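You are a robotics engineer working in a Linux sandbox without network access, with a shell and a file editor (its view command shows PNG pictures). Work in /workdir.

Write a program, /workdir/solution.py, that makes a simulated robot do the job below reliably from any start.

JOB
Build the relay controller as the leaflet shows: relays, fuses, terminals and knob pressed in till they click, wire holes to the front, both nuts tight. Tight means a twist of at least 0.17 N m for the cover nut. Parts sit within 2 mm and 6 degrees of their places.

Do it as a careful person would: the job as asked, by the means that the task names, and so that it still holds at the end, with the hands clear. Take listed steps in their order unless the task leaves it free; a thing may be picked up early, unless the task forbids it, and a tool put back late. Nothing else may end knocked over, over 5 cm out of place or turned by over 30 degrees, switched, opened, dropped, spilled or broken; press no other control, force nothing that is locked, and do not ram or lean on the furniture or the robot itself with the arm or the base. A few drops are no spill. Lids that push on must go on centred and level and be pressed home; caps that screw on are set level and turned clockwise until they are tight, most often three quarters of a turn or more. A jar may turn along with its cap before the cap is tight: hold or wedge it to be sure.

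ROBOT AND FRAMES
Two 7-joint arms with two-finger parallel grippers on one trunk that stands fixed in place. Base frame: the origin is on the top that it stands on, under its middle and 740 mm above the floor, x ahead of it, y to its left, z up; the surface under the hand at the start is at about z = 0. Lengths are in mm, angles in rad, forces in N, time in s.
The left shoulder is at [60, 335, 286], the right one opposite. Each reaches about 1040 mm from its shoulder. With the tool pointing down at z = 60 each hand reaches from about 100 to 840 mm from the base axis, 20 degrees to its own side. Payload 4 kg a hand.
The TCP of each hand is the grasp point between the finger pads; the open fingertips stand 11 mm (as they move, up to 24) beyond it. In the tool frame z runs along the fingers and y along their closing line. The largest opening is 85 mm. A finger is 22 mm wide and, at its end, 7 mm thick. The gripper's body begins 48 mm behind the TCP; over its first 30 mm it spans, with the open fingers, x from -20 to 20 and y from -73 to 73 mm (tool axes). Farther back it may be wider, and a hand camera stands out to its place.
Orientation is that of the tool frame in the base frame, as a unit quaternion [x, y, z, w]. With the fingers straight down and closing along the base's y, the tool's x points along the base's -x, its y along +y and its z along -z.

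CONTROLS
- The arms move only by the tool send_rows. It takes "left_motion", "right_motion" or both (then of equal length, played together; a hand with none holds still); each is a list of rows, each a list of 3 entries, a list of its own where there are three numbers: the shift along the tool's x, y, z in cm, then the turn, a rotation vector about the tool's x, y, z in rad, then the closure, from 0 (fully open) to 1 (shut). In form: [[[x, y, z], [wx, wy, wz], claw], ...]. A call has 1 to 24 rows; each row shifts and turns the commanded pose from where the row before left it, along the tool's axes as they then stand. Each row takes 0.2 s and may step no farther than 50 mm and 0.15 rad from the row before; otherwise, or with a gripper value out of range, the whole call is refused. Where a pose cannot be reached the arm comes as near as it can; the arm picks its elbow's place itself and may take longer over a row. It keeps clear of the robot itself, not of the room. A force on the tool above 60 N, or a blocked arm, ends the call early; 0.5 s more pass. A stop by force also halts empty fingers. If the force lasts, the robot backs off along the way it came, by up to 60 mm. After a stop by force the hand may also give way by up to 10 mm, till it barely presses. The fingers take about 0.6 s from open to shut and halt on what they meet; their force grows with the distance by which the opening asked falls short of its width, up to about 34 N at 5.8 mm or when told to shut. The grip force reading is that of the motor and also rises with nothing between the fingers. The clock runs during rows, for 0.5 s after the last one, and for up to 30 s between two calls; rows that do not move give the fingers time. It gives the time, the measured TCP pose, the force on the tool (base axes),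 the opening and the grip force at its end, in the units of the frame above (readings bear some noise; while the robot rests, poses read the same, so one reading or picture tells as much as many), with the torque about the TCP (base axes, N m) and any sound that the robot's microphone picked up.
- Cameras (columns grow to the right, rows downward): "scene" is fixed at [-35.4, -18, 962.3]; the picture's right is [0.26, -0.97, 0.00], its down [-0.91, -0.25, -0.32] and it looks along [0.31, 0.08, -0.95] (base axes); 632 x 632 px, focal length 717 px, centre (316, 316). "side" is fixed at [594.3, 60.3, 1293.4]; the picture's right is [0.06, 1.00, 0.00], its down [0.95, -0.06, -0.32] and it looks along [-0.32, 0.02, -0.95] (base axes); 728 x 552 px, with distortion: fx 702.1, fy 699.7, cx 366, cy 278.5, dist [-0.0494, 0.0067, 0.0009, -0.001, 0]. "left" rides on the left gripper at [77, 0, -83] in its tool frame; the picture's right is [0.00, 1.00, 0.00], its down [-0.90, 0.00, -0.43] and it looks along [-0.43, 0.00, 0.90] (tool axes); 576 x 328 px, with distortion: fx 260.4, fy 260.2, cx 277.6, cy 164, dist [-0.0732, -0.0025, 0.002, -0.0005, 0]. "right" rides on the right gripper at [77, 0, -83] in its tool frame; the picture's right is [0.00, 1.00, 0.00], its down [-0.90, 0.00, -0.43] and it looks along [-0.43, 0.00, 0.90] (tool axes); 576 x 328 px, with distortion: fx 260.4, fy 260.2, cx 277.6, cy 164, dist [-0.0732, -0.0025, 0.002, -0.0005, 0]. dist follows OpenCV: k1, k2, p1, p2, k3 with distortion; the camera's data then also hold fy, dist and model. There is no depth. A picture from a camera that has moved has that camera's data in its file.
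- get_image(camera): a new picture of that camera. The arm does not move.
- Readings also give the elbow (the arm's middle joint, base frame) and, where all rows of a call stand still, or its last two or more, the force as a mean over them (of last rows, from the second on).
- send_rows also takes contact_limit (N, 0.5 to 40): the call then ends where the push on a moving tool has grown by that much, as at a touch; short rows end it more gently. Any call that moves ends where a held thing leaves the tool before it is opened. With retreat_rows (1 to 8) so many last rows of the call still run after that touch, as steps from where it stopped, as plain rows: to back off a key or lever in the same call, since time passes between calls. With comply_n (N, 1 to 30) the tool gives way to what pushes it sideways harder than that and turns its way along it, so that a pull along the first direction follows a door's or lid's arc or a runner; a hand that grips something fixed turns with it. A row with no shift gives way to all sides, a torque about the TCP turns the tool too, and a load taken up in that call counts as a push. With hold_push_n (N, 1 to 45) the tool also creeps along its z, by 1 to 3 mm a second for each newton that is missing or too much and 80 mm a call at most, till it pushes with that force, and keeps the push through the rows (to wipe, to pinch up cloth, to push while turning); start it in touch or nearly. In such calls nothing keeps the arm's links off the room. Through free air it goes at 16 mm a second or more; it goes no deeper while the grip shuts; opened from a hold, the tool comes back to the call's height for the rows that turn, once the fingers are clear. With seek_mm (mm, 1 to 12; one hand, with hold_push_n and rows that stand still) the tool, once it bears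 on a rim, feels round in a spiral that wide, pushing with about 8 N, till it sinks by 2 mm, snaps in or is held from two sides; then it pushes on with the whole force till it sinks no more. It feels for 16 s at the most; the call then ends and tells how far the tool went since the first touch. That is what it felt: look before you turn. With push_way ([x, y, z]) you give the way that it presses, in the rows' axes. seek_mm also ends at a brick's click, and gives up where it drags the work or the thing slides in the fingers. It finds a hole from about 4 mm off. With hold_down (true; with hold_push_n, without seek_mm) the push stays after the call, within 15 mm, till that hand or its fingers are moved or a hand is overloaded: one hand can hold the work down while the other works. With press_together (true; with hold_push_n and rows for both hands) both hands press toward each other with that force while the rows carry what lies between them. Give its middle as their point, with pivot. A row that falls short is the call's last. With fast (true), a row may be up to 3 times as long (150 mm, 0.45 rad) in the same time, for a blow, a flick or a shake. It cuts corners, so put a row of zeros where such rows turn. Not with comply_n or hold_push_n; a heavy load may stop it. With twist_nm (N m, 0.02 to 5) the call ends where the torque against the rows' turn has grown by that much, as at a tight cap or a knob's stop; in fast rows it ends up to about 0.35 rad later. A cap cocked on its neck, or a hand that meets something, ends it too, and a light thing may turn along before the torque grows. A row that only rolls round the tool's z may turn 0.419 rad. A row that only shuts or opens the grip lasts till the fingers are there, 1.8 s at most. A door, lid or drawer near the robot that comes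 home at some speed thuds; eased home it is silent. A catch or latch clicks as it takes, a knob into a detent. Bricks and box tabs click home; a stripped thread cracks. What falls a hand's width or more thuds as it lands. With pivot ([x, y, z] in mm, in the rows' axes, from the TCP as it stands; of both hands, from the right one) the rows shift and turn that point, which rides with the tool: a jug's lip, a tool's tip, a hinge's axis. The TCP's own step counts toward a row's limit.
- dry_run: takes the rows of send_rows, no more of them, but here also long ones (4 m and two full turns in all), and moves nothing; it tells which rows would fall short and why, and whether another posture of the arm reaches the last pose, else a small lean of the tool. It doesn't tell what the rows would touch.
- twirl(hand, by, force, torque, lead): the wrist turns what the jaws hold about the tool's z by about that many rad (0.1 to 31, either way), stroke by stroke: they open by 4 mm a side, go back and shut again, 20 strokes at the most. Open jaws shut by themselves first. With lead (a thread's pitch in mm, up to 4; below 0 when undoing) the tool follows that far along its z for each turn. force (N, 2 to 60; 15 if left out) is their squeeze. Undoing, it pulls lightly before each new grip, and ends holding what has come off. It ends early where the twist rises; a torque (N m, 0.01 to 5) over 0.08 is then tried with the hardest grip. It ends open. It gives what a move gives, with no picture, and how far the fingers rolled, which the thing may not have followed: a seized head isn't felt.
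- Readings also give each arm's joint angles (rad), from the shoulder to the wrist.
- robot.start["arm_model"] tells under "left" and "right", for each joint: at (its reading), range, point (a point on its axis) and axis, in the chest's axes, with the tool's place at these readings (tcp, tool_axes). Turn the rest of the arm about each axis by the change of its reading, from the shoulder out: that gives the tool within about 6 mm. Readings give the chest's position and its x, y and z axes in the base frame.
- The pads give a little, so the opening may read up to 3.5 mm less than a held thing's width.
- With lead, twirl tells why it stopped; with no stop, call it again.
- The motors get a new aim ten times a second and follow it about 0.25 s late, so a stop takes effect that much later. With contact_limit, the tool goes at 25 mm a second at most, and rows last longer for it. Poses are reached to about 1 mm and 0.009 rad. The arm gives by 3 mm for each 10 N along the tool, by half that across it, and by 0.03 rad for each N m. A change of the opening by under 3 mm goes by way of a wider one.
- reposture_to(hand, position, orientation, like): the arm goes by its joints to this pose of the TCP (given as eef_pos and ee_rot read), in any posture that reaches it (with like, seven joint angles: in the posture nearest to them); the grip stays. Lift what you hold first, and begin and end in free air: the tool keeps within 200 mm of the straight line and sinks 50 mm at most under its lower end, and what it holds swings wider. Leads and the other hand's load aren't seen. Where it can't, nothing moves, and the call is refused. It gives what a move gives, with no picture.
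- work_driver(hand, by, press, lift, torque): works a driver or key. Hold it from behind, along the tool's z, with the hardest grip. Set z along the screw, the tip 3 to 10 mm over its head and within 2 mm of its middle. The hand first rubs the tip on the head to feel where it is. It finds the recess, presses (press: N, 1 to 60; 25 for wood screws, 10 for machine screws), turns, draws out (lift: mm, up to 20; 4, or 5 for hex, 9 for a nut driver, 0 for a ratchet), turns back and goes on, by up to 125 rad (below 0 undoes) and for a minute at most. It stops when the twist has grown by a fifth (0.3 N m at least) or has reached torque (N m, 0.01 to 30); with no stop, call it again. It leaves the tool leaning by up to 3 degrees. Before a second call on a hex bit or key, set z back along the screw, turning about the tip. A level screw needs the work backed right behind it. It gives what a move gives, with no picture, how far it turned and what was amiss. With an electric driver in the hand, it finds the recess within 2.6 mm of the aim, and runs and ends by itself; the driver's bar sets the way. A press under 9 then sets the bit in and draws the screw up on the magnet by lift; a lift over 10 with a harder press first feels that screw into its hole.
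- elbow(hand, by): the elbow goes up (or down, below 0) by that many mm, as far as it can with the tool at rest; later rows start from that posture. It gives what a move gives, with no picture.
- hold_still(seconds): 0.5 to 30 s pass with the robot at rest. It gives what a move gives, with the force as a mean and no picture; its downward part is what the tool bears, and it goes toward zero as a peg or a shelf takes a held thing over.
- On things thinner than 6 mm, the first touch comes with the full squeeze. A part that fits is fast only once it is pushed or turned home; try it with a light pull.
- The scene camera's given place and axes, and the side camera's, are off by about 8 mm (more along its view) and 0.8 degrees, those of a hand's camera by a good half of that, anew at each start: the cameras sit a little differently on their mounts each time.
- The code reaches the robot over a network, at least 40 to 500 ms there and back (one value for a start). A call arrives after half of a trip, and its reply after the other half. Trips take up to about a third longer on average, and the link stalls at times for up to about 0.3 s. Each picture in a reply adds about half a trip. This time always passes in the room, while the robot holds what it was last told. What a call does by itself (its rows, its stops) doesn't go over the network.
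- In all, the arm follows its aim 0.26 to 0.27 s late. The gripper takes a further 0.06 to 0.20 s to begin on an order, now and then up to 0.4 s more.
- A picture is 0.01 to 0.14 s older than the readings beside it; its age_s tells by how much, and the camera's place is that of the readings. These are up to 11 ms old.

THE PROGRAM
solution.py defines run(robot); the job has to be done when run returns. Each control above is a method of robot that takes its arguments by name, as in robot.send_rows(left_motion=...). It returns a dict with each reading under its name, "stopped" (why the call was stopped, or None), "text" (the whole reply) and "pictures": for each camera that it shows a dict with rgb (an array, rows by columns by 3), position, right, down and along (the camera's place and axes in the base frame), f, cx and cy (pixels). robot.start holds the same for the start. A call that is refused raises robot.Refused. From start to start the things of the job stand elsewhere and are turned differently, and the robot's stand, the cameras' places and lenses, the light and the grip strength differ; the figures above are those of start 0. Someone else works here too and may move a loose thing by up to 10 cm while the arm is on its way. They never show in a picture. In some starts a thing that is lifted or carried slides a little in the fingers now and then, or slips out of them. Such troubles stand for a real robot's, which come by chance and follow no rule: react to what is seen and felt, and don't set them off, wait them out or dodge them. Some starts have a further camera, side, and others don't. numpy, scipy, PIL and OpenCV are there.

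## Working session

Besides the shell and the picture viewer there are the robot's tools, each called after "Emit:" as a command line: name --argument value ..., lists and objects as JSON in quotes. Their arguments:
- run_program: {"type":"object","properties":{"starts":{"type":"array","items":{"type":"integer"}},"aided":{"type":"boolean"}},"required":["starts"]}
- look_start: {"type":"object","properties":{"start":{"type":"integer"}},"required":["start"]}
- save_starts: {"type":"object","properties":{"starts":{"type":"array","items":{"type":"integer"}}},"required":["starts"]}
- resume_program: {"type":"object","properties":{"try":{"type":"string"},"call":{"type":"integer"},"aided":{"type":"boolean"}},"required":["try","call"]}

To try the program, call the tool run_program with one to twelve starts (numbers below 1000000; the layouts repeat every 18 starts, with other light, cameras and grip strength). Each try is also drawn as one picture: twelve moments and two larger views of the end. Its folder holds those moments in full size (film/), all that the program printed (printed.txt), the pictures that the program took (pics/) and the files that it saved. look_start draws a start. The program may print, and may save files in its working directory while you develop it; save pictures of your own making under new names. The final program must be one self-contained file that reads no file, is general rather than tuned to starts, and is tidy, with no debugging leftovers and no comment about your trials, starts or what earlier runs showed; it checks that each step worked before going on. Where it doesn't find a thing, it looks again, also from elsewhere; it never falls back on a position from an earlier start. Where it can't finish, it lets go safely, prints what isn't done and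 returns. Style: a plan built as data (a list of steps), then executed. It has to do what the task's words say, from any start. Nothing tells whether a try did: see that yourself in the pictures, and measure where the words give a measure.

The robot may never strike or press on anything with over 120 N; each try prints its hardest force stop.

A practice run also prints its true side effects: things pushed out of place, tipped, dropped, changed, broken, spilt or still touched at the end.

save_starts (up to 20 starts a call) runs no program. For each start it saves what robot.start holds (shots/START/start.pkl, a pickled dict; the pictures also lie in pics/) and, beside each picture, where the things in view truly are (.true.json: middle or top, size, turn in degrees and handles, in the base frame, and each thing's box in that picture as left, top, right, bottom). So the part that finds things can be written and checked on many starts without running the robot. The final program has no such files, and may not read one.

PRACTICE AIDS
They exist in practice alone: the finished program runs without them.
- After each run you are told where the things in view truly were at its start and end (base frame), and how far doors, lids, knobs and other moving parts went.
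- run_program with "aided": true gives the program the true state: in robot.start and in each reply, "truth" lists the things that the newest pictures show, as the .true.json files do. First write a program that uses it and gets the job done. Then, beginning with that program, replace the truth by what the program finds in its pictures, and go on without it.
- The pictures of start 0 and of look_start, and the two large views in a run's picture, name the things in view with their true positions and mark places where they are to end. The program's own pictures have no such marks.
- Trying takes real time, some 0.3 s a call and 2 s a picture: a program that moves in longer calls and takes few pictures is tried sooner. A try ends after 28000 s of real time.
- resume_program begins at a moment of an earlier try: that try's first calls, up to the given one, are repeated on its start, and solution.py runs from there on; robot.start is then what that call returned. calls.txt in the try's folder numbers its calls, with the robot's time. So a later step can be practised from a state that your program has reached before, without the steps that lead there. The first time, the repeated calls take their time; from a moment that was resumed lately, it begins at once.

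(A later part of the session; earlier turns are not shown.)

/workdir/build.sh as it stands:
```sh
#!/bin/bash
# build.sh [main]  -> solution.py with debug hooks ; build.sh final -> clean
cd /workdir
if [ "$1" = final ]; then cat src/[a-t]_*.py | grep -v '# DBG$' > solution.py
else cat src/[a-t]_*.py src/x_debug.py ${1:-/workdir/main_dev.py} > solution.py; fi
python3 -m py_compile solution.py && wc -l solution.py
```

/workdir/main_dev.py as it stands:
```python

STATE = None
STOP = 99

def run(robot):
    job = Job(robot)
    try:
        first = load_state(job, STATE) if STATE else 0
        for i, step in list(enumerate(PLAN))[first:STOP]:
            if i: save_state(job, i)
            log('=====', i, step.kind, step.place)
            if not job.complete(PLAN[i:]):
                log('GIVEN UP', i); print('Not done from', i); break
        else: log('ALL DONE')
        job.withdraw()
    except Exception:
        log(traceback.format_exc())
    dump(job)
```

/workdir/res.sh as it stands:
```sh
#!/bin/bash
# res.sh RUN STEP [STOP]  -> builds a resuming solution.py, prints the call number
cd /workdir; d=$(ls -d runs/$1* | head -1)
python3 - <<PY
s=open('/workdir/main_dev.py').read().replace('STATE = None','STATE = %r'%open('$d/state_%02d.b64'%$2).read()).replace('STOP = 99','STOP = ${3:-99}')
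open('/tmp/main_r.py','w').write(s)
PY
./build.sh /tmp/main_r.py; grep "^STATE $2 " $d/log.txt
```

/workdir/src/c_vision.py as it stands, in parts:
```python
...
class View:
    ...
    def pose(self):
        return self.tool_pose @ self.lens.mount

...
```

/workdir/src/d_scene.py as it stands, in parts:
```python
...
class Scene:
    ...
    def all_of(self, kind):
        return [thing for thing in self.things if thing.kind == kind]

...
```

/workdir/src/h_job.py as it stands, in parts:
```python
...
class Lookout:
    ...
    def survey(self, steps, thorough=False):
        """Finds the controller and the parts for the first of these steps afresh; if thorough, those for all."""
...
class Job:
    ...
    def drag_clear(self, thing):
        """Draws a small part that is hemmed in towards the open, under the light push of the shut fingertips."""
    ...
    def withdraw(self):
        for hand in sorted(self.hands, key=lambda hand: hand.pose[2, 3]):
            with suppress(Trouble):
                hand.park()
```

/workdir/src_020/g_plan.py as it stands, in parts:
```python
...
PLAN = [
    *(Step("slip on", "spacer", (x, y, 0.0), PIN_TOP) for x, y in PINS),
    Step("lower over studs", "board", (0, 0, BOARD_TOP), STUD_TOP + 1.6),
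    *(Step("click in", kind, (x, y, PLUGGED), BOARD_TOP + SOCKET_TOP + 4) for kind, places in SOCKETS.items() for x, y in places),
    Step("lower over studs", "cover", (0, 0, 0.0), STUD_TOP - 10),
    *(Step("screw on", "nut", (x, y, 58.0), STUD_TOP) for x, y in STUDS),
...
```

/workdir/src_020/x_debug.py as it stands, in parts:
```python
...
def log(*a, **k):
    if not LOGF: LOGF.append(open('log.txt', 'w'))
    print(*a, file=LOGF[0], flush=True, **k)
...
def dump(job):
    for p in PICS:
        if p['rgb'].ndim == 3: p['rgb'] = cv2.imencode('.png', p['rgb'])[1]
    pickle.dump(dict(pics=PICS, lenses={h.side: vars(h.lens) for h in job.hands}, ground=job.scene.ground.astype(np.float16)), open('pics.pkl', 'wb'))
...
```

```bash
cd /workdir; tail -n 6 /tmp/bash_jobs.1000/33dc92925358/stdout; ./res.sh 020_start94 9 10; grep -n . runs/020_start94*/calls.txt | sed -n '449,455p'; ls runs | tail -3
```

```text
019_start77 22 17 17 37s blu 0.61 gre 0.68 gre 0.70 kno 0.63 nut 0.77 nut 0.78 red 0.74 rel 0.71 rel 0.79 rel 0.82 spa 0.61 spa 0.71 spa 0.74 spa 0.75 sup 0.67
019_start78 22 17 17 69s blu 0.63 gre 0.67 gre 0.71 kno 0.63 nut 0.75 nut 0.81 red 0.72 rel 0.66 rel 0.84 rel 0.88 spa 0.68 spa 0.70 spa 0.75 spa 0.76 sup 0.58
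019_start79 22 17 17 48s blu 0.54 gre 0.61 gre 0.68 kno 0.58 nut 0.76 nut 0.83 red 0.74 rel 0.67 rel 0.67 rel 0.76 spa 0.61 spa 0.72 spa 0.77 spa 0.78 sup 0.68
019_start83 22 17 17 33s blu 0.64 gre 0.63 gre 0.66 kno 0.67 nut 0.80 nut 0.80 red 0.74 rel 0.65 rel 0.73 rel 0.85 spa 0.51 spa 0.62 spa 0.64 spa 0.74 sup 0.66
019_start85 21 17 16 34s blu 0.65 gre 0.66 gre 0.66 kno 0.42(!999) nut 0.80 nut 0.80 red 0.71 rel 0.66 rel 0.75 rel 0.76 spa 0.55 spa 0.67 spa 0.73 spa 0.78 sup 0.74
019_start88 22 17 17 75s blu 0.62 gre 0.60 gre 0.68 kno 0.60 nut 0.78 nut 0.81 red 0.74 rel 0.71 rel 0.72 rel 0.75 spa 0.56 spa 0.71 spa 0.73 spa 0.80 sup 0.62
2220 solution.py
STATE 9 call 323 real 1316
449:449 982.4 s send_rows
450:450 982.7 s get_image
451:451 998.9 s send_rows
452:452 1000.3 s send_rows
453:453 1000.6 s get_image
454:454 1003.1 s send_rows
455:455 1003.5 s get_image
020_start95
020_start98
020_start99
```

Emit:
resume_program --try "020_start94" --call 449 --aided true

```text
start 94: the program ran to its end; ended at 2619 s after 563 calls; force stops 0; side effects: none; picture: runs/021_start94/film.png
truly, at the start (base frame, mm): spacer middle [406.0, 182.0, 14.0], turned -132.0 degrees; spacer middle [601.0, -182.0, 6.0], turned 31.0 degrees; spacer middle [156.0, 131.0, 6.0], turned -145.0 degrees; spacer middle [451.0, -129.0, 14.0], turned -61.0 degrees; controller board middle [236.0, 338.0, 45.0], turned -77.0 degrees; controller cover middle [401.0, 378.0, 37.0], turned 124.0 degrees; plug-in relay middle [410.0, -85.0, 26.0], turned -90.0 degrees; plug-in relay middle [410.0, -145.0, 26.0], turned -90.0 degrees; plug-in relay middle [410.0, -205.0, 26.0], turned -90.0 degrees; green terminal middle [290.0, -85.0, 25.0], turned -90.0 degrees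; green terminal middle [235.0, -141.0, 15.0], turned 95.0 degrees; supply terminal middle [290.0, -205.0, 25.0], turned -90.0 degrees; red fuse middle [350.0, -85.0, 24.0], turned -90.0 degrees; blue fuse middle [350.0, -145.0, 24.0], turned -90.0 degrees; cover nut middle [233.0, 171.0, 15.0], turned 58.0 degrees; cover nut middle [240.0, 36.0, 15.0], turned -90.0 degrees
truly, at the end (base frame, mm): spacer middle [368.0, 100.0, 34.0], turned -89.0 degrees; spacer middle [305.0, 112.0, 22.0], turned 79.0 degrees; spacer middle [156.0, 131.0, 6.0], turned -145.0 degrees; spacer middle [368.0, 100.0, 22.0], turned -53.0 degrees; controller board middle [236.0, 338.0, 45.0], turned -79.0 degrees; controller cover middle [401.0, 378.0, 37.0], turned 124.0 degrees; plug-in relay middle [336.0, 96.0, 33.0], turned -94.0 degrees; plug-in relay middle [335.0, 67.0, 33.0], turned -92.0 degrees; plug-in relay middle [332.0, 41.0, 33.0], turned -93.0 degrees; green terminal middle [290.0, -85.0, 25.0], turned -90.0 degrees; green terminal middle [235.0, -141.0, 15.0], turned 95.0 degrees; supply terminal middle [290.0, -205.0, 25.0], turned -90.0 degrees; red fuse middle [353.0, 46.0, 21.0], turned 175.0 degrees; blue fuse middle [350.0, -145.0, 24.0], turned -90.0 degrees; cover nut middle [233.0, 171.0, 15.0], turned 58.0 degrees; cover nut middle [240.0, 36.0, 15.0], turned -90.0 degrees
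click in red fuse: the red fuse is no longer where it was
click in red fuse: the red fuse is no longer where it was
click in red fuse: the red fuse is no longer where it was
click in red fuse: the red fuse is no longer where it was
click in red fuse: the red fuse is no longer where it was
click in red fuse: the red fuse is no longer where it was
click in red fuse: the red fuse is no longer where it was
click in red fuse: no grip on the red fuse was free
Not done from 9
```

```bash
cd /workdir; grep -n "drag\|Traceback" -A6 runs/021_start94/log.txt | head -30; cat > /tmp/main_t.py <<'E'

def run(robot):
    job = Job(robot)
    try:
        job.lookout.survey(PLAN)
        for kind in ('spacer', 'nut', 'green terminal'):
            thing = min(job.scene.all_of(kind), key=lambda t: t.pose[2, 3])
            log('TEST', kind, thing.middle)
            job.drag_clear(thing)
        job.withdraw()
    except Exception:
        log(traceback.format_exc())
    dump(job)
E
./build.sh /tmp/main_t.py
```

```text
717:drag left (356.7 43.5 72.4 | yaw 0.0 tilt 0.0) [21.21 21.21  0.  ]
718-   #559 l t2606 n24 (401.1 189.5 116.8 | yaw 92.3 tilt 5.3) F [-0.6  0.4  1. ] w0.0  
719-   #560 l t2610 n13 (357.0 43.8 92.1 | yaw -0.2 tilt 0.2) F [-0.5  0.4 -0.2] w0.0  
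720-   #561 l t2612 n9 (357.5 43.5 66.6 | yaw -0.1 tilt 0.2) F [-0.3 -0.1  0.4] w0.0 cl=2 
721-   #562 l t2614 n4 (357.5 43.5 111.9 | yaw -0.1 tilt 0.1) F [0.  0.5 0.4] w0.0  
722-TROUBLE red fuse no grip on the red fuse was free
723-GIVEN UP 9
2215 solution.py
```

Emit:
run_program --starts '[94]' --aided true

```text
start 94: the program ran to its end; ended at 198 s after 64 calls; force stops 0; side effects: none; picture: runs/022_start94/film.png
truly, at the start (base frame, mm): spacer middle [406.0, 182.0, 14.0], turned -132.0 degrees; spacer middle [601.0, -182.0, 6.0], turned 31.0 degrees; spacer middle [156.0, 131.0, 6.0], turned -145.0 degrees; spacer middle [451.0, -129.0, 14.0], turned -61.0 degrees; controller board middle [236.0, 338.0, 45.0], turned -77.0 degrees; controller cover middle [401.0, 378.0, 37.0], turned 124.0 degrees; plug-in relay middle [410.0, -85.0, 26.0], turned -90.0 degrees; plug-in relay middle [410.0, -145.0, 26.0], turned -90.0 degrees; plug-in relay middle [410.0, -205.0, 26.0], turned -90.0 degrees; green terminal middle [290.0, -85.0, 25.0], turned -90.0 degrees; green terminal middle [235.0, -141.0, 15.0], turned 95.0 degrees; supply terminal middle [290.0, -205.0, 25.0], turned -90.0 degrees; red fuse middle [350.0, -85.0, 24.0], turned -90.0 degrees; blue fuse middle [350.0, -145.0, 24.0], turned -90.0 degrees; cover nut middle [233.0, 171.0, 15.0], turned 58.0 degrees; cover nut middle [240.0, 36.0, 15.0], turned -90.0 degrees
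truly, at the end (base frame, mm): spacer middle [406.0, 182.0, 14.0], turned -132.0 degrees; spacer middle [601.0, -182.0, 6.0], turned 31.0 degrees; spacer middle [156.0, 131.0, 6.0], turned -145.0 degrees; spacer middle [451.0, -129.0, 14.0], turned -61.0 degrees; controller board middle [236.0, 338.0, 45.0], turned -77.0 degrees; controller cover middle [401.0, 378.0, 37.0], turned 124.0 degrees; plug-in relay middle [410.0, -85.0, 26.0], turned -90.0 degrees; plug-in relay middle [410.0, -145.0, 26.0], turned -90.0 degrees; plug-in relay middle [410.0, -205.0, 26.0], turned -90.0 degrees; green terminal middle [295.0, -86.0, 25.0], turned -90.0 degrees; green terminal middle [235.0, -141.0, 15.0], turned 95.0 degrees; supply terminal middle [290.0, -205.0, 25.0], turned -90.0 degrees; red fuse middle [350.0, -85.0, 24.0], turned -90.0 degrees; blue fuse middle [350.0, -145.0, 24.0], turned -90.0 degrees; cover nut middle [244.0, 106.0, 15.0], turned 65.0 degrees; cover nut middle [240.0, 36.0, 15.0], turned -90.0 degrees
```

```bash
cd /workdir; grep -v '^seen' runs/022_start94/log.txt | sed -n '/TEST/,$p' | cut -c1-200; grep '^seen' runs/022_start94/log.txt | grep 'nut\|green'
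```

```text
TEST spacer [157.66 132.46   6.  ]
drag right (157.7 132.5 35.8 | yaw 0.0 tilt 0.0) [6. 0. 0.]
   #48 l t139 n16 (328.7 599.1 298.2 | yaw 90.4 tilt 0.1) F [1.  1.  0.8] w85.4  
   #49 r t147 n24 (154.2 130.9 52.6 | yaw 0.2 tilt 0.4) F [0.4 0.8 0.2] w0.0  
   #50 r t148 n1 (157.7 132.1 54.5 | yaw 0.2 tilt 0.4) F [-0.4  0.1  0.4] w0.0  
   #51 r t151 n9 (156.8 132.6 36.0 | yaw 0.2 tilt 0.5) F [-0.6  0.1  2.2] w0.0 cl=2 stopped in row 9 (right hand): TOUCH
   #52 r t152 n3 (163.1 132.5 35.7 | yaw 0.2 tilt 0.4) F [-1.1 -0.2  2.6] w0.0 push=3 
   #53 r t154 n4 (163.6 132.3 79.6 | yaw 0.2 tilt 0.4) F [-0.6 -0.2  0.5] w0.0  
TEST nut [233.26 171.2   15.  ]
drag right (233.3 171.2 45.8 | yaw 0.0 tilt 0.0) [6. 0. 0.]
   #54 r t162 n5 (232.7 170.0 65.5 | yaw -0.3 tilt 0.4) F [ 0.6 -0.5  0.2] w0.0  
   #55 r t163 n1 (232.7 171.4 65.5 | yaw -0.3 tilt 0.4) F [-0.1  0.  -0.5] w0.0  
   #56 r t165 n9 (234.0 170.7 39.9 | yaw -0.5 tilt 0.3) F [ 0.6  0.3 -0.2] w0.0 cl=2 
   #57 r t167 n4 (233.7 170.1 83.7 | yaw -0.3 tilt 0.4) F [-0.1 -0.1  0.3] w0.0  
TEST green terminal [288.97 -84.68  27.  ]
drag left (289.0 -84.7 63.8 | yaw 0.0 tilt 0.0) [6. 0. 0.]
   #58 r t180 n24 (332.6 -598.2 299.5 | yaw -89.8 tilt 0.3) F [ 0.2  0.2 -0.2] w0.0  
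   #59 l t186 n21 (287.6 -85.4 83.5 | yaw 0.1 tilt 0.1) F [-0.8 -0.5  0.1] w0.0  
   #60 l t187 n1 (288.6 -84.3 83.9 | yaw 0.1 tilt 0.1) F [ 0.2  0.1 -0.4] w0.0  
   #61 l t190 n9 (288.6 -84.0 63.8 | yaw 0.1 tilt 0.1) F [-0.5 -0.4  0.9] w0.0 cl=2 stopped in row 9 (left hand): TOUCH
   #62 l t191 n3 (293.9 -85.0 63.9 | yaw 0.1 tilt 0.1) F [-1.7  0.2  5.5] w0.0 push=3 
   #63 l t193 n4 (295.5 -84.7 107.1 | yaw 0.1 tilt 0.1) F [ 0.5 -0.9  0.2] w0.0  
   #64 l t198 n20 (332.2 600.0 299.7 | yaw 89.7 tilt 0.2) F [ 1.1 -1.2  0.4] w0.0  
seen nut 0.84 [240.09  37.23  15.  ] (240.09 37.23 8.00 | yaw -0.0 tilt 0.0) 
seen nut 0.75 [233.26 171.2   15.  ] (233.26 171.20 8.00 | yaw 0.1 tilt 0.0) 
seen green terminal 0.73 [288.97 -84.68  27.  ] (288.97 -84.68 14.00 | yaw -0.3 tilt 0.0) 
seen green terminal 0.60 [ 232.07 -139.58   15.  ] (245.04 -138.74 15.00 | yaw -176.3 tilt 90.0) 
```

```bash
cd /workdir; rm -rf src_023; cp -r src src_023; ./build.sh /workdir/main_drop.py; df -h . | tail -1; free -m
```

```text
2250 solution.py
/dev/vda        252G  5.0G   77G   7% /
               total        used        free      shared  buff/cache   available
Mem:            3984         350        3584          13         285        3634
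Swap:              0           0           0
```

Emit:
run_program --starts '[108,109,110,112,114,115,116,119,121,123]' --aided true

```text
start 108: the program ran to its end; ended at 1876 s after 734 calls; force stops 0; side effects: none; picture: runs/023_start108/film.png
truly, at the start (base frame, mm): spacer middle [473.0, 72.0, 6.0], turned -90.0 degrees; spacer middle [228.0, -83.0, 14.0], turned 159.0 degrees; spacer middle [449.0, -120.0, 14.0], turned 155.0 degrees; spacer middle [171.0, 89.0, 6.0], turned -34.0 degrees; controller board middle [218.0, 265.0, 43.0], turned 60.0 degrees; controller cover middle [396.0, 285.0, 37.0], turned -90.0 degrees; plug-in relay middle [410.0, -85.0, 26.0], turned -90.0 degrees; plug-in relay middle [410.0, -145.0, 26.0], turned -90.0 degrees; plug-in relay middle [410.0, -205.0, 26.0], turned -90.0 degrees; green terminal middle [290.0, -85.0, 25.0], turned -90.0 degrees; green terminal middle [290.0, -145.0, 25.0], turned -90.0 degrees; supply terminal middle [290.0, -205.0, 25.0], turned -90.0 degrees; red fuse middle [350.0, -85.0, 24.0], turned -90.0 degrees; blue fuse middle [350.0, -145.0, 24.0], turned -90.0 degrees; cover nut middle [222.0, 128.0, 15.0], turned -169.0 degrees; cover nut middle [240.0, 36.0, 15.0], turned -90.0 degrees
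truly, at the end (base frame, mm): spacer middle [296.0, 7.0, 22.0], turned 78.0 degrees; spacer middle [367.0, 19.0, 22.0], turned 118.0 degrees; spacer middle [366.0, 122.0, 22.0], turned 147.0 degrees; spacer middle [294.0, 131.0, 22.0], turned -99.0 degrees; controller board middle [330.0, 70.0, 57.0], turned -89.0 degrees; controller cover middle [330.0, 70.0, 45.0], turned -89.0 degrees; plug-in relay middle [330.0, 115.0, 47.0], turned -89.0 degrees; plug-in relay middle [330.0, 88.0, 47.0], turned -90.0 degrees; plug-in relay middle [330.0, 61.0, 47.0], turned -89.0 degrees; green terminal middle [296.0, 43.0, 45.0], turned -90.0 degrees; green terminal middle [295.0, 95.0, 45.0], turned -89.0 degrees; supply terminal middle [365.0, 100.0, 46.0], turned -89.0 degrees; red fuse middle [366.0, 70.0, 45.0], turned -89.0 degrees; blue fuse middle [367.0, 40.0, 45.0], turned -90.0 degrees; cover nut middle [332.0, 2.0, 81.0], turned 136.0 degrees; cover nut middle [330.0, 138.0, 81.0], turned -109.0 degrees
lower over studs board: the board has slipped out of the fingers
click in relay: the relay has slipped out of the fingers
click in supply terminal: the supply terminal has slipped out of the fingers
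screw on nut: the nut has slipped out of the fingers
click in knob: the knob has slipped out of the fingers

start 109: the program ran to its end; ended at 3397 s after 1371 calls; force stops 0; side effects: none; picture: runs/023_start109/film.png
truly, at the start (base frame, mm): spacer middle [171.0, -41.0, 6.0], turned 8.0 degrees; spacer middle [447.0, -241.0, 14.0], turned -6.0 degrees; spacer middle [454.0, -128.0, 14.0], turned -17.0 degrees; spacer middle [174.0, 156.0, 6.0], turned 103.0 degrees; controller board middle [221.0, 287.0, 43.0], turned 96.0 degrees; controller cover middle [407.0, 317.0, 37.0], turned -91.0 degrees; plug-in relay middle [410.0, -85.0, 26.0], turned -90.0 degrees; plug-in relay middle [410.0, -145.0, 26.0], turned -90.0 degrees; plug-in relay middle [410.0, -205.0, 26.0], turned -90.0 degrees; green terminal middle [290.0, -85.0, 25.0], turned -90.0 degrees; green terminal middle [290.0, -145.0, 25.0], turned -90.0 degrees; supply terminal middle [290.0, -205.0, 25.0], turned -90.0 degrees; red fuse middle [350.0, -85.0, 24.0], turned -90.0 degrees; blue fuse middle [350.0, -145.0, 24.0], turned -90.0 degrees; cover nut middle [240.0, 104.0, 15.0], turned -90.0 degrees; cover nut middle [240.0, 36.0, 15.0], turned -90.0 degrees
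truly, at the end (base frame, mm): spacer middle [292.0, 11.0, 22.0], turned 59.0 degrees; spacer middle [364.0, 19.0, 22.0], turned -153.0 degrees; spacer middle [367.0, 123.0, 22.0], turned -17.0 degrees; spacer middle [295.0, 135.0, 22.0], turned 43.0 degrees; controller board middle [329.0, 72.0, 57.0], turned -92.0 degrees; controller cover middle [329.0, 71.0, 45.0], turned -91.0 degrees; plug-in relay middle [329.0, 90.0, 47.0], turned -92.0 degrees; plug-in relay middle [330.0, 117.0, 47.0], turned -93.0 degrees; plug-in relay middle [329.0, 63.0, 47.0], turned -91.0 degrees; green terminal middle [295.0, 99.0, 45.0], turned -92.0 degrees; green terminal middle [254.0, 8.0, 23.0], turned -89.0 degrees; supply terminal middle [365.0, 100.0, 46.0], turned -92.0 degrees; red fuse middle [365.0, 70.0, 45.0], turned -92.0 degrees; blue fuse middle [364.0, 40.0, 45.0], turned -92.0 degrees; cover nut middle [331.0, 140.0, 81.0], turned -117.0 degrees; cover nut middle [327.0, 4.0, 81.0], turned -143.0 degrees
slip on spacer: the spacer has slipped out of the fingers
click in red fuse: the red fuse has slipped out of the fingers
click in red fuse: the fingers missed the red fuse
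click in red fuse: the fingers missed the red fuse
click in red fuse: the fingers missed the red fuse
click in red fuse: no grip on the red fuse was free
click in green terminal: the green terminal has slipped out of the fingers
lower over studs cover: the cover does not go into its place
lower over studs cover: the cover does not go into its place
lower over studs cover: the cover cannot be fitted the way it is held
screw on nut: the fingers missed the nut
screw on nut: the nut has slipped out of the fingers
click in knob: the knob has slipped out of the fingers

start 110: the program ran to its end; ended at 1830 s after 717 calls; force stops 0; side effects: none; picture: runs/023_start110/film.png
truly, at the start (base frame, mm): spacer middle [410.0, -25.0, 14.0], turned 78.0 degrees; spacer middle [179.0, -167.0, 6.0], turned 143.0 degrees; spacer middle [471.0, -342.0, 6.0], turned 89.0 degrees; spacer middle [283.0, 82.0, 14.0], turned -28.0 degrees; controller board middle [204.0, 240.0, 41.0], turned -175.0 degrees; controller cover middle [396.0, 185.0, 37.0], turned -90.0 degrees; plug-in relay middle [410.0, -185.0, 26.0], turned -90.0 degrees; plug-in relay middle [410.0, -245.0, 26.0], turned -90.0 degrees; plug-in relay middle [410.0, -305.0, 26.0], turned -90.0 degrees; green terminal middle [290.0, -185.0, 25.0], turned -90.0 degrees; green terminal middle [290.0, -245.0, 25.0], turned -90.0 degrees; supply terminal middle [290.0, -305.0, 25.0], turned -90.0 degrees; red fuse middle [350.0, -185.0, 24.0], turned -90.0 degrees; blue fuse middle [350.0, -245.0, 24.0], turned -90.0 degrees; cover nut middle [229.0, 83.0, 15.0], turned 44.0 degrees; cover nut middle [240.0, -64.0, 15.0], turned -90.0 degrees
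truly, at the end (base frame, mm): spacer middle [367.0, 22.0, 22.0], turned 82.0 degrees; spacer middle [294.0, -92.0, 22.0], turned -158.0 degrees; spacer middle [295.0, 32.0, 22.0], turned 156.0 degrees; spacer middle [366.0, -82.0, 22.0], turned -69.0 degrees; controller board middle [330.0, -30.0, 57.0], turned -90.0 degrees; controller cover middle [330.0, -29.0, 45.0], turned -90.0 degrees; plug-in relay middle [330.0, -12.0, 47.0], turned -90.0 degrees; plug-in relay middle [330.0, 15.0, 47.0], turned -91.0 degrees; plug-in relay middle [330.0, -39.0, 47.0], turned -91.0 degrees; green terminal middle [295.0, -56.0, 45.0], turned -91.0 degrees; green terminal middle [295.0, -4.0, 45.0], turned -91.0 degrees; supply terminal middle [365.0, 0.0, 45.0], turned -91.0 degrees; red fuse middle [366.0, -30.0, 45.0], turned -91.0 degrees; blue fuse middle [366.0, -60.0, 45.0], turned -90.0 degrees; cover nut middle [330.0, 38.0, 81.0], turned 19.0 degrees; cover nut middle [330.0, -98.0, 81.0], turned 42.0 degrees
slip on spacer: the spacer has slipped out of the fingers
slip on spacer: the spacer has slipped out of the fingers
click in relay: the relay has slipped out of the fingers
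screw on nut: the nut has slipped out of the fingers
screw on nut: the nut has slipped out of the fingers

start 112: the program ran to its end; ended at 2429 s after 954 calls; force stops 0; side effects: none; picture: runs/023_start112/film.png
truly, at the start (base frame, mm): spacer middle [406.0, 182.0, 14.0], turned -132.0 degrees; spacer middle [601.0, -182.0, 6.0], turned 31.0 degrees; spacer middle [156.0, 131.0, 6.0], turned -145.0 degrees; spacer middle [451.0, -129.0, 14.0], turned -61.0 degrees; controller board middle [236.0, 338.0, 45.0], turned -77.0 degrees; controller cover middle [401.0, 378.0, 37.0], turned 124.0 degrees; plug-in relay middle [410.0, -85.0, 26.0], turned -90.0 degrees; plug-in relay middle [410.0, -145.0, 26.0], turned -90.0 degrees; plug-in relay middle [410.0, -205.0, 26.0], turned -90.0 degrees; green terminal middle [290.0, -85.0, 25.0], turned -90.0 degrees; green terminal middle [235.0, -141.0, 15.0], turned 95.0 degrees; supply terminal middle [290.0, -205.0, 25.0], turned -90.0 degrees; red fuse middle [350.0, -85.0, 24.0], turned -90.0 degrees; blue fuse middle [350.0, -145.0, 24.0], turned -90.0 degrees; cover nut middle [233.0, 171.0, 15.0], turned 58.0 degrees; cover nut middle [240.0, 36.0, 15.0], turned -90.0 degrees
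truly, at the end (base frame, mm): spacer middle [366.0, 122.0, 22.0], turned -83.0 degrees; spacer middle [295.0, 8.0, 22.0], turned 80.0 degrees; spacer middle [294.0, 132.0, 22.0], turned -33.0 degrees; spacer middle [367.0, 18.0, 22.0], turned -57.0 degrees; controller board middle [331.0, 70.0, 57.0], turned -90.0 degrees; controller cover middle [331.0, 70.0, 45.0], turned -90.0 degrees; plug-in relay middle [331.0, 88.0, 47.0], turned 90.0 degrees; plug-in relay middle [331.0, 61.0, 47.0], turned -90.0 degrees; plug-in relay middle [330.0, 115.0, 47.0], turned -90.0 degrees; green terminal middle [296.0, 44.0, 45.0], turned -90.0 degrees; green terminal middle [295.0, 96.0, 45.0], turned -90.0 degrees; supply terminal middle [365.0, 101.0, 45.0], turned -90.0 degrees; red fuse middle [367.0, 71.0, 45.0], turned -90.0 degrees; blue fuse middle [367.0, 41.0, 45.0], turned -90.0 degrees; cover nut middle [330.0, 138.0, 81.0], turned 27.0 degrees; cover nut middle [331.0, 2.0, 81.0], turned -143.0 degrees
slip on spacer: the spacer has slipped out of the fingers
slip on spacer: the spacer has slipped out of the fingers
slip on spacer: the spacer has slipped out of the fingers
slip on spacer: the spacer has slipped out of the fingers
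lower over studs board: the board has slipped out of the fingers
click in relay: the relay has slipped out of the fingers
click in relay: the relay has slipped out of the fingers
screw on nut: the nut has slipped out of the fingers
click in knob: no knob is in sight

start 114: the program ran to its end; ended at 1709 s after 693 calls; force stops 0; side effects: none; picture: runs/023_start114/film.png
truly, at the start (base frame, mm): spacer middle [310.0, 199.0, 14.0], turned 150.0 degrees; spacer middle [155.0, -125.0, 6.0], turned -154.0 degrees; spacer middle [179.0, 81.0, 6.0], turned -109.0 degrees; spacer middle [269.0, -395.0, 6.0], turned 83.0 degrees; controller board middle [182.0, 196.0, 37.0], turned 125.0 degrees; controller cover middle [418.0, 225.0, 37.0], turned -85.0 degrees; plug-in relay middle [410.0, -185.0, 26.0], turned -90.0 degrees; plug-in relay middle [410.0, -245.0, 26.0], turned -90.0 degrees; plug-in relay middle [410.0, -305.0, 26.0], turned -90.0 degrees; green terminal middle [290.0, -185.0, 25.0], turned -90.0 degrees; green terminal middle [290.0, -245.0, 25.0], turned -90.0 degrees; supply terminal middle [290.0, -305.0, 25.0], turned -90.0 degrees; red fuse middle [350.0, -185.0, 24.0], turned -90.0 degrees; blue fuse middle [350.0, -245.0, 24.0], turned -90.0 degrees; cover nut middle [232.0, 73.0, 15.0], turned 15.0 degrees; cover nut middle [224.0, -83.0, 15.0], turned 118.0 degrees
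truly, at the end (base frame, mm): spacer middle [294.0, 32.0, 22.0], turned 94.0 degrees; spacer middle [366.0, 22.0, 22.0], turned -110.0 degrees; spacer middle [295.0, -92.0, 22.0], turned -50.0 degrees; spacer middle [367.0, -82.0, 22.0], turned 95.0 degrees; controller board middle [329.0, -30.0, 57.0], turned -89.0 degrees; controller cover middle [330.0, -30.0, 45.0], turned -89.0 degrees; plug-in relay middle [329.0, 15.0, 47.0], turned -90.0 degrees; plug-in relay middle [329.0, -12.0, 47.0], turned -90.0 degrees; plug-in relay middle [330.0, -39.0, 47.0], turned -90.0 degrees; green terminal middle [295.0, -56.0, 45.0], turned -90.0 degrees; green terminal middle [294.0, -4.0, 45.0], turned -90.0 degrees; supply terminal middle [364.0, 0.0, 45.0], turned -90.0 degrees; red fuse middle [365.0, -30.0, 45.0], turned -90.0 degrees; blue fuse middle [366.0, -60.0, 45.0], turned -90.0 degrees; cover nut middle [329.0, 38.0, 81.0], turned -11.0 degrees; cover nut middle [330.0, -98.0, 81.0], turned -29.0 degrees
click in relay: the relay has slipped out of the fingers
click in blue fuse: the blue fuse has slipped out of the fingers
click in supply terminal: the supply terminal has slipped out of the fingers
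screw on nut: the nut has slipped out of the fingers

start 115: the program ran to its end; ended at 1978 s after 930 calls; force stops 0; side effects: none; picture: runs/023_start115/film.png
truly, at the start (base frame, mm): spacer middle [463.0, -104.0, 14.0], turned 90.0 degrees; spacer middle [449.0, -149.0, 14.0], turned 167.0 degrees; spacer middle [221.0, 90.0, 14.0], turned 61.0 degrees; spacer middle [486.0, 7.0, 6.0], turned -9.0 degrees; controller board middle [249.0, 427.0, 45.0], turned -12.0 degrees; controller cover middle [396.0, 385.0, 37.0], turned -90.0 degrees; plug-in relay middle [410.0, 15.0, 26.0], turned -90.0 degrees; plug-in relay middle [410.0, -45.0, 26.0], turned -90.0 degrees; plug-in relay middle [410.0, -105.0, 26.0], turned -90.0 degrees; green terminal middle [290.0, 15.0, 25.0], turned -90.0 degrees; green terminal middle [290.0, -45.0, 25.0], turned -90.0 degrees; supply terminal middle [290.0, -105.0, 25.0], turned -90.0 degrees; red fuse middle [350.0, 15.0, 24.0], turned -90.0 degrees; blue fuse middle [350.0, -45.0, 24.0], turned -90.0 degrees; cover nut middle [244.0, 137.0, 15.0], turned 1.0 degrees; cover nut middle [243.0, 43.0, 15.0], turned 66.0 degrees
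truly, at the end (base frame, mm): spacer middle [367.0, 118.0, 22.0], turned 60.0 degrees; spacer middle [366.0, 223.0, 22.0], turned 163.0 degrees; spacer middle [295.0, 108.0, 22.0], turned 100.0 degrees; spacer middle [294.0, 232.0, 22.0], turned 67.0 degrees; controller board middle [330.0, 170.0, 57.0], turned -90.0 degrees; controller cover middle [330.0, 170.0, 45.0], turned -90.0 degrees; plug-in relay middle [330.0, 188.0, 47.0], turned -90.0 degrees; plug-in relay middle [329.0, 215.0, 47.0], turned -90.0 degrees; plug-in relay middle [329.0, 161.0, 47.0], turned -90.0 degrees; green terminal middle [295.0, 144.0, 45.0], turned -90.0 degrees; green terminal middle [295.0, 196.0, 45.0], turned -89.0 degrees; supply terminal middle [365.0, 201.0, 45.0], turned -90.0 degrees; red fuse middle [366.0, 171.0, 45.0], turned -89.0 degrees; blue fuse middle [366.0, 141.0, 45.0], turned -89.0 degrees; cover nut middle [331.0, 102.0, 81.0], turned -50.0 degrees; cover nut middle [330.0, 238.0, 81.0], turned 31.0 degrees
slip on spacer: the spacer has slipped out of the fingers
slip on spacer: the spacer has slipped out of the fingers
slip on spacer: the spacer has slipped out of the fingers
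slip on spacer: the spacer has slipped out of the fingers
lower over studs board: the board has slipped out of the fingers
click in blue fuse: the blue fuse has slipped out of the fingers
click in knob: the knob has slipped out of the fingers

start 116: the program ran to its end; ended at 1786 s after 717 calls; force stops 0; side effects: none; picture: runs/023_start116/film.png
truly, at the start (base frame, mm): spacer middle [308.0, 199.0, 14.0], turned 102.0 degrees; spacer middle [474.0, 147.0, 6.0], turned -26.0 degrees; spacer middle [200.0, -162.0, 6.0], turned -26.0 degrees; spacer middle [378.0, -404.0, 6.0], turned 145.0 degrees; controller board middle [187.0, 122.0, 37.0], turned -74.0 degrees; controller cover middle [396.0, 185.0, 37.0], turned -90.0 degrees; plug-in relay middle [410.0, -185.0, 26.0], turned -90.0 degrees; plug-in relay middle [410.0, -245.0, 26.0], turned -90.0 degrees; plug-in relay middle [410.0, -305.0, 26.0], turned -90.0 degrees; green terminal middle [290.0, -185.0, 25.0], turned -90.0 degrees; green terminal middle [290.0, -245.0, 25.0], turned -90.0 degrees; supply terminal middle [290.0, -305.0, 25.0], turned -90.0 degrees; red fuse middle [350.0, -185.0, 24.0], turned -90.0 degrees; blue fuse middle [350.0, -245.0, 24.0], turned -90.0 degrees; cover nut middle [240.0, 4.0, 15.0], turned -90.0 degrees; cover nut middle [240.0, -64.0, 15.0], turned -90.0 degrees
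truly, at the end (base frame, mm): spacer middle [293.0, 32.0, 22.0], turned 90.0 degrees; spacer middle [294.0, -91.0, 22.0], turned 90.0 degrees; spacer middle [366.0, -82.0, 22.0], turned -31.0 degrees; spacer middle [366.0, 22.0, 22.0], turned 176.0 degrees; controller board middle [329.0, -29.0, 57.0], turned -90.0 degrees; controller cover middle [330.0, -30.0, 45.0], turned -90.0 degrees; plug-in relay middle [329.0, -11.0, 47.0], turned -90.0 degrees; plug-in relay middle [329.0, 16.0, 47.0], turned 89.0 degrees; plug-in relay middle [329.0, -38.0, 47.0], turned -91.0 degrees; green terminal middle [294.0, -3.0, 45.0], turned -91.0 degrees; green terminal middle [294.0, -55.0, 45.0], turned -91.0 degrees; supply terminal middle [364.0, 1.0, 45.0], turned -90.0 degrees; red fuse middle [365.0, -29.0, 45.0], turned -90.0 degrees; blue fuse middle [365.0, -59.0, 45.0], turned -90.0 degrees; cover nut middle [329.0, -98.0, 81.0], turned -111.0 degrees; cover nut middle [330.0, 38.0, 81.0], turned -112.0 degrees
slip on spacer: the spacer has slipped out of the fingers
click in relay: the relay has slipped out of the fingers
click in red fuse: the red fuse has slipped out of the fingers
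click in green terminal: the green terminal has slipped out of the fingers

start 119: the program ran to its end; ended at 2243 s after 988 calls; force stops 0; side effects: none; picture: runs/023_start119/film.png
truly, at the start (base frame, mm): spacer middle [479.0, 23.0, 6.0], turned 58.0 degrees; spacer middle [478.0, 217.0, 6.0], turned 168.0 degrees; spacer middle [253.0, -126.0, 14.0], turned 24.0 degrees; spacer middle [192.0, 163.0, 6.0], turned -110.0 degrees; controller board middle [210.0, 346.0, 40.0], turned 65.0 degrees; controller cover middle [396.0, 285.0, 37.0], turned -90.0 degrees; plug-in relay middle [410.0, -85.0, 26.0], turned -90.0 degrees; plug-in relay middle [410.0, -145.0, 26.0], turned -90.0 degrees; plug-in relay middle [410.0, -205.0, 26.0], turned -90.0 degrees; green terminal middle [290.0, -85.0, 25.0], turned -90.0 degrees; green terminal middle [290.0, -145.0, 25.0], turned -90.0 degrees; supply terminal middle [290.0, -205.0, 25.0], turned -90.0 degrees; red fuse middle [350.0, -85.0, 24.0], turned -90.0 degrees; blue fuse middle [350.0, -145.0, 24.0], turned -90.0 degrees; cover nut middle [240.0, 104.0, 15.0], turned -90.0 degrees; cover nut middle [240.0, 36.0, 15.0], turned -90.0 degrees
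truly, at the end (base frame, mm): spacer middle [366.0, 18.0, 22.0], turned -89.0 degrees; spacer middle [294.0, 8.0, 22.0], turned -171.0 degrees; spacer middle [366.0, 122.0, 22.0], turned -168.0 degrees; spacer middle [294.0, 132.0, 22.0], turned -109.0 degrees; controller board middle [329.0, 70.0, 57.0], turned -90.0 degrees; controller cover middle [329.0, 71.0, 45.0], turned -90.0 degrees; plug-in relay middle [329.0, 61.0, 47.0], turned -91.0 degrees; plug-in relay middle [329.0, 88.0, 47.0], turned -90.0 degrees; plug-in relay middle [329.0, 115.0, 47.0], turned -91.0 degrees; green terminal middle [294.0, 96.0, 45.0], turned -90.0 degrees; green terminal middle [294.0, 44.0, 45.0], turned -91.0 degrees; supply terminal middle [364.0, 100.0, 45.0], turned -90.0 degrees; red fuse middle [365.0, 70.0, 45.0], turned -90.0 degrees; blue fuse middle [340.0, -30.0, 13.0], turned -97.0 degrees; cover nut middle [330.0, 138.0, 81.0], turned -115.0 degrees; cover nut middle [330.0, 2.0, 81.0], turned -127.0 degrees
slip on spacer: the spacer has slipped out of the fingers
click in relay: the relay has slipped out of the fingers
click in blue fuse: the blue fuse has slipped out of the fingers
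click in blue fuse: no grip on the blue fuse was free
click in blue fuse: no grip on the blue fuse was free
click in blue fuse: no grip on the blue fuse was free
click in blue fuse: no grip on the blue fuse was free
click in blue fuse: no grip on the blue fuse was free
click in blue fuse: no grip on the blue fuse was free
click in blue fuse: no grip on the blue fuse was free
Not done 8
click in supply terminal: the supply terminal has slipped out of the fingers
lower over studs cover: the cover has slipped out of the fingers

start 121: the program ran to its end; ended at 3020 s after 1195 calls; force stops 0; side effects: pressed on wally- with the arm or base; picture: runs/023_start121/film.png
truly, at the start (base frame, mm): spacer middle [428.0, 326.0, 6.0], turned 17.0 degrees; spacer middle [113.0, 183.0, 6.0], turned 148.0 degrees; spacer middle [313.0, -168.0, 14.0], turned 154.0 degrees; spacer middle [265.0, -163.0, 14.0], turned -43.0 degrees; controller board middle [198.0, 482.0, 40.0], turned 117.0 degrees; controller cover middle [346.0, 385.0, 37.0], turned -90.0 degrees; plug-in relay middle [360.0, 15.0, 26.0], turned -90.0 degrees; plug-in relay middle [360.0, -45.0, 26.0], turned -90.0 degrees; plug-in relay middle [360.0, -105.0, 26.0], turned -90.0 degrees; green terminal middle [240.0, 15.0, 25.0], turned -90.0 degrees; green terminal middle [240.0, -45.0, 25.0], turned -90.0 degrees; supply terminal middle [240.0, -105.0, 25.0], turned -90.0 degrees; red fuse middle [300.0, 15.0, 24.0], turned -90.0 degrees; blue fuse middle [300.0, -45.0, 24.0], turned -90.0 degrees; cover nut middle [190.0, 204.0, 15.0], turned -90.0 degrees; cover nut middle [185.0, 150.0, 15.0], turned -99.0 degrees
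truly, at the end (base frame, mm): spacer middle [244.0, 109.0, 22.0], turned 29.0 degrees; spacer middle [243.0, 232.0, 22.0], turned 133.0 degrees; spacer middle [315.0, 223.0, 22.0], turned -159.0 degrees; spacer middle [316.0, 119.0, 22.0], turned -91.0 degrees; controller board middle [279.0, 170.0, 57.0], turned -90.0 degrees; controller cover middle [280.0, 170.0, 45.0], turned -90.0 degrees; plug-in relay middle [280.0, 161.0, 47.0], turned 90.0 degrees; plug-in relay middle [279.0, 188.0, 47.0], turned -90.0 degrees; plug-in relay middle [279.0, 215.0, 47.0], turned 90.0 degrees; green terminal middle [245.0, 144.0, 45.0], turned -90.0 degrees; green terminal middle [457.0, -187.0, 15.0], turned -76.0 degrees; supply terminal middle [314.0, 201.0, 45.0], turned -90.0 degrees; red fuse middle [315.0, 171.0, 45.0], turned -90.0 degrees; blue fuse middle [316.0, 141.0, 45.0], turned -90.0 degrees; cover nut middle [279.0, 239.0, 81.0], turned -145.0 degrees; cover nut middle [280.0, 103.0, 81.0], turned -124.0 degrees
slip on spacer: the spacer has slipped out of the fingers
click in relay: the right arm refuses: it found no way there; nothing moved
click in relay: the right arm refuses: it found no way there; nothing moved
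click in green terminal: the green terminal has slipped out of the fingers
click in green terminal: the green terminal has slipped out of the fingers
click in green terminal: the right arm was stopped on its way
click in green terminal: the right arm was stopped on its way
click in green terminal: the right arm was stopped on its way
click in green terminal: the right arm was stopped on its way
click in green terminal: the right arm was stopped on its way
click in green terminal: the right arm was stopped on its way
Not done 11
lower over studs cover: the cover has slipped out of the fingers
screw on nut: the nut has slipped out of the fingers

start 123: the program ran to its end; ended at 1665 s after 654 calls; force stops 0; side effects: none; picture: runs/023_start123/film.png
truly, at the start (base frame, mm): spacer middle [478.0, 224.0, 6.0], turned 93.0 degrees; spacer middle [419.0, -110.0, 14.0], turned -142.0 degrees; spacer middle [207.0, -169.0, 6.0], turned -6.0 degrees; spacer middle [98.0, -58.0, 6.0], turned -23.0 degrees; controller board middle [248.0, 189.0, 45.0], turned -53.0 degrees; controller cover middle [396.0, 185.0, 37.0], turned -90.0 degrees; plug-in relay middle [410.0, -185.0, 26.0], turned -90.0 degrees; plug-in relay middle [410.0, -245.0, 26.0], turned -90.0 degrees; plug-in relay middle [410.0, -305.0, 26.0], turned -90.0 degrees; green terminal middle [290.0, -185.0, 25.0], turned -90.0 degrees; green terminal middle [290.0, -245.0, 25.0], turned -90.0 degrees; supply terminal middle [290.0, -305.0, 25.0], turned -90.0 degrees; red fuse middle [350.0, -185.0, 24.0], turned -90.0 degrees; blue fuse middle [350.0, -245.0, 24.0], turned -90.0 degrees; cover nut middle [226.0, -42.0, 15.0], turned -159.0 degrees; cover nut middle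 [221.0, -127.0, 15.0], turned -6.0 degrees
truly, at the end (base frame, mm): spacer middle [366.0, -83.0, 22.0], turned 69.0 degrees; spacer middle [367.0, 22.0, 22.0], turned -121.0 degrees; spacer middle [294.0, 32.0, 22.0], turned 116.0 degrees; spacer middle [294.0, -91.0, 22.0], turned -47.0 degrees; controller board middle [330.0, -30.0, 57.0], turned -90.0 degrees; controller cover middle [331.0, -31.0, 45.0], turned -90.0 degrees; plug-in relay middle [331.0, 15.0, 47.0], turned -90.0 degrees; plug-in relay middle [330.0, -12.0, 47.0], turned -90.0 degrees; plug-in relay middle [330.0, -39.0, 47.0], turned -90.0 degrees; green terminal middle [295.0, -4.0, 45.0], turned -91.0 degrees; green terminal middle [295.0, -56.0, 45.0], turned -91.0 degrees; supply terminal middle [365.0, 0.0, 45.0], turned -91.0 degrees; red fuse middle [366.0, -30.0, 45.0], turned -91.0 degrees; blue fuse middle [366.0, -63.0, 48.0], turned -91.0 degrees; cover nut middle [330.0, 38.0, 81.0], turned 178.0 degrees; cover nut middle [330.0, -98.0, 81.0], turned -29.0 degrees
slip on spacer: the spacer has slipped out of the fingers
lower over studs board: the board has slipped out of the fingers
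click in relay: the relay has slipped out of the fingers
click in blue fuse: the blue fuse has slipped out of the fingers
click in green terminal: the green terminal has slipped out of the fingers
lower over studs cover: the cover has slipped out of the fingers
```

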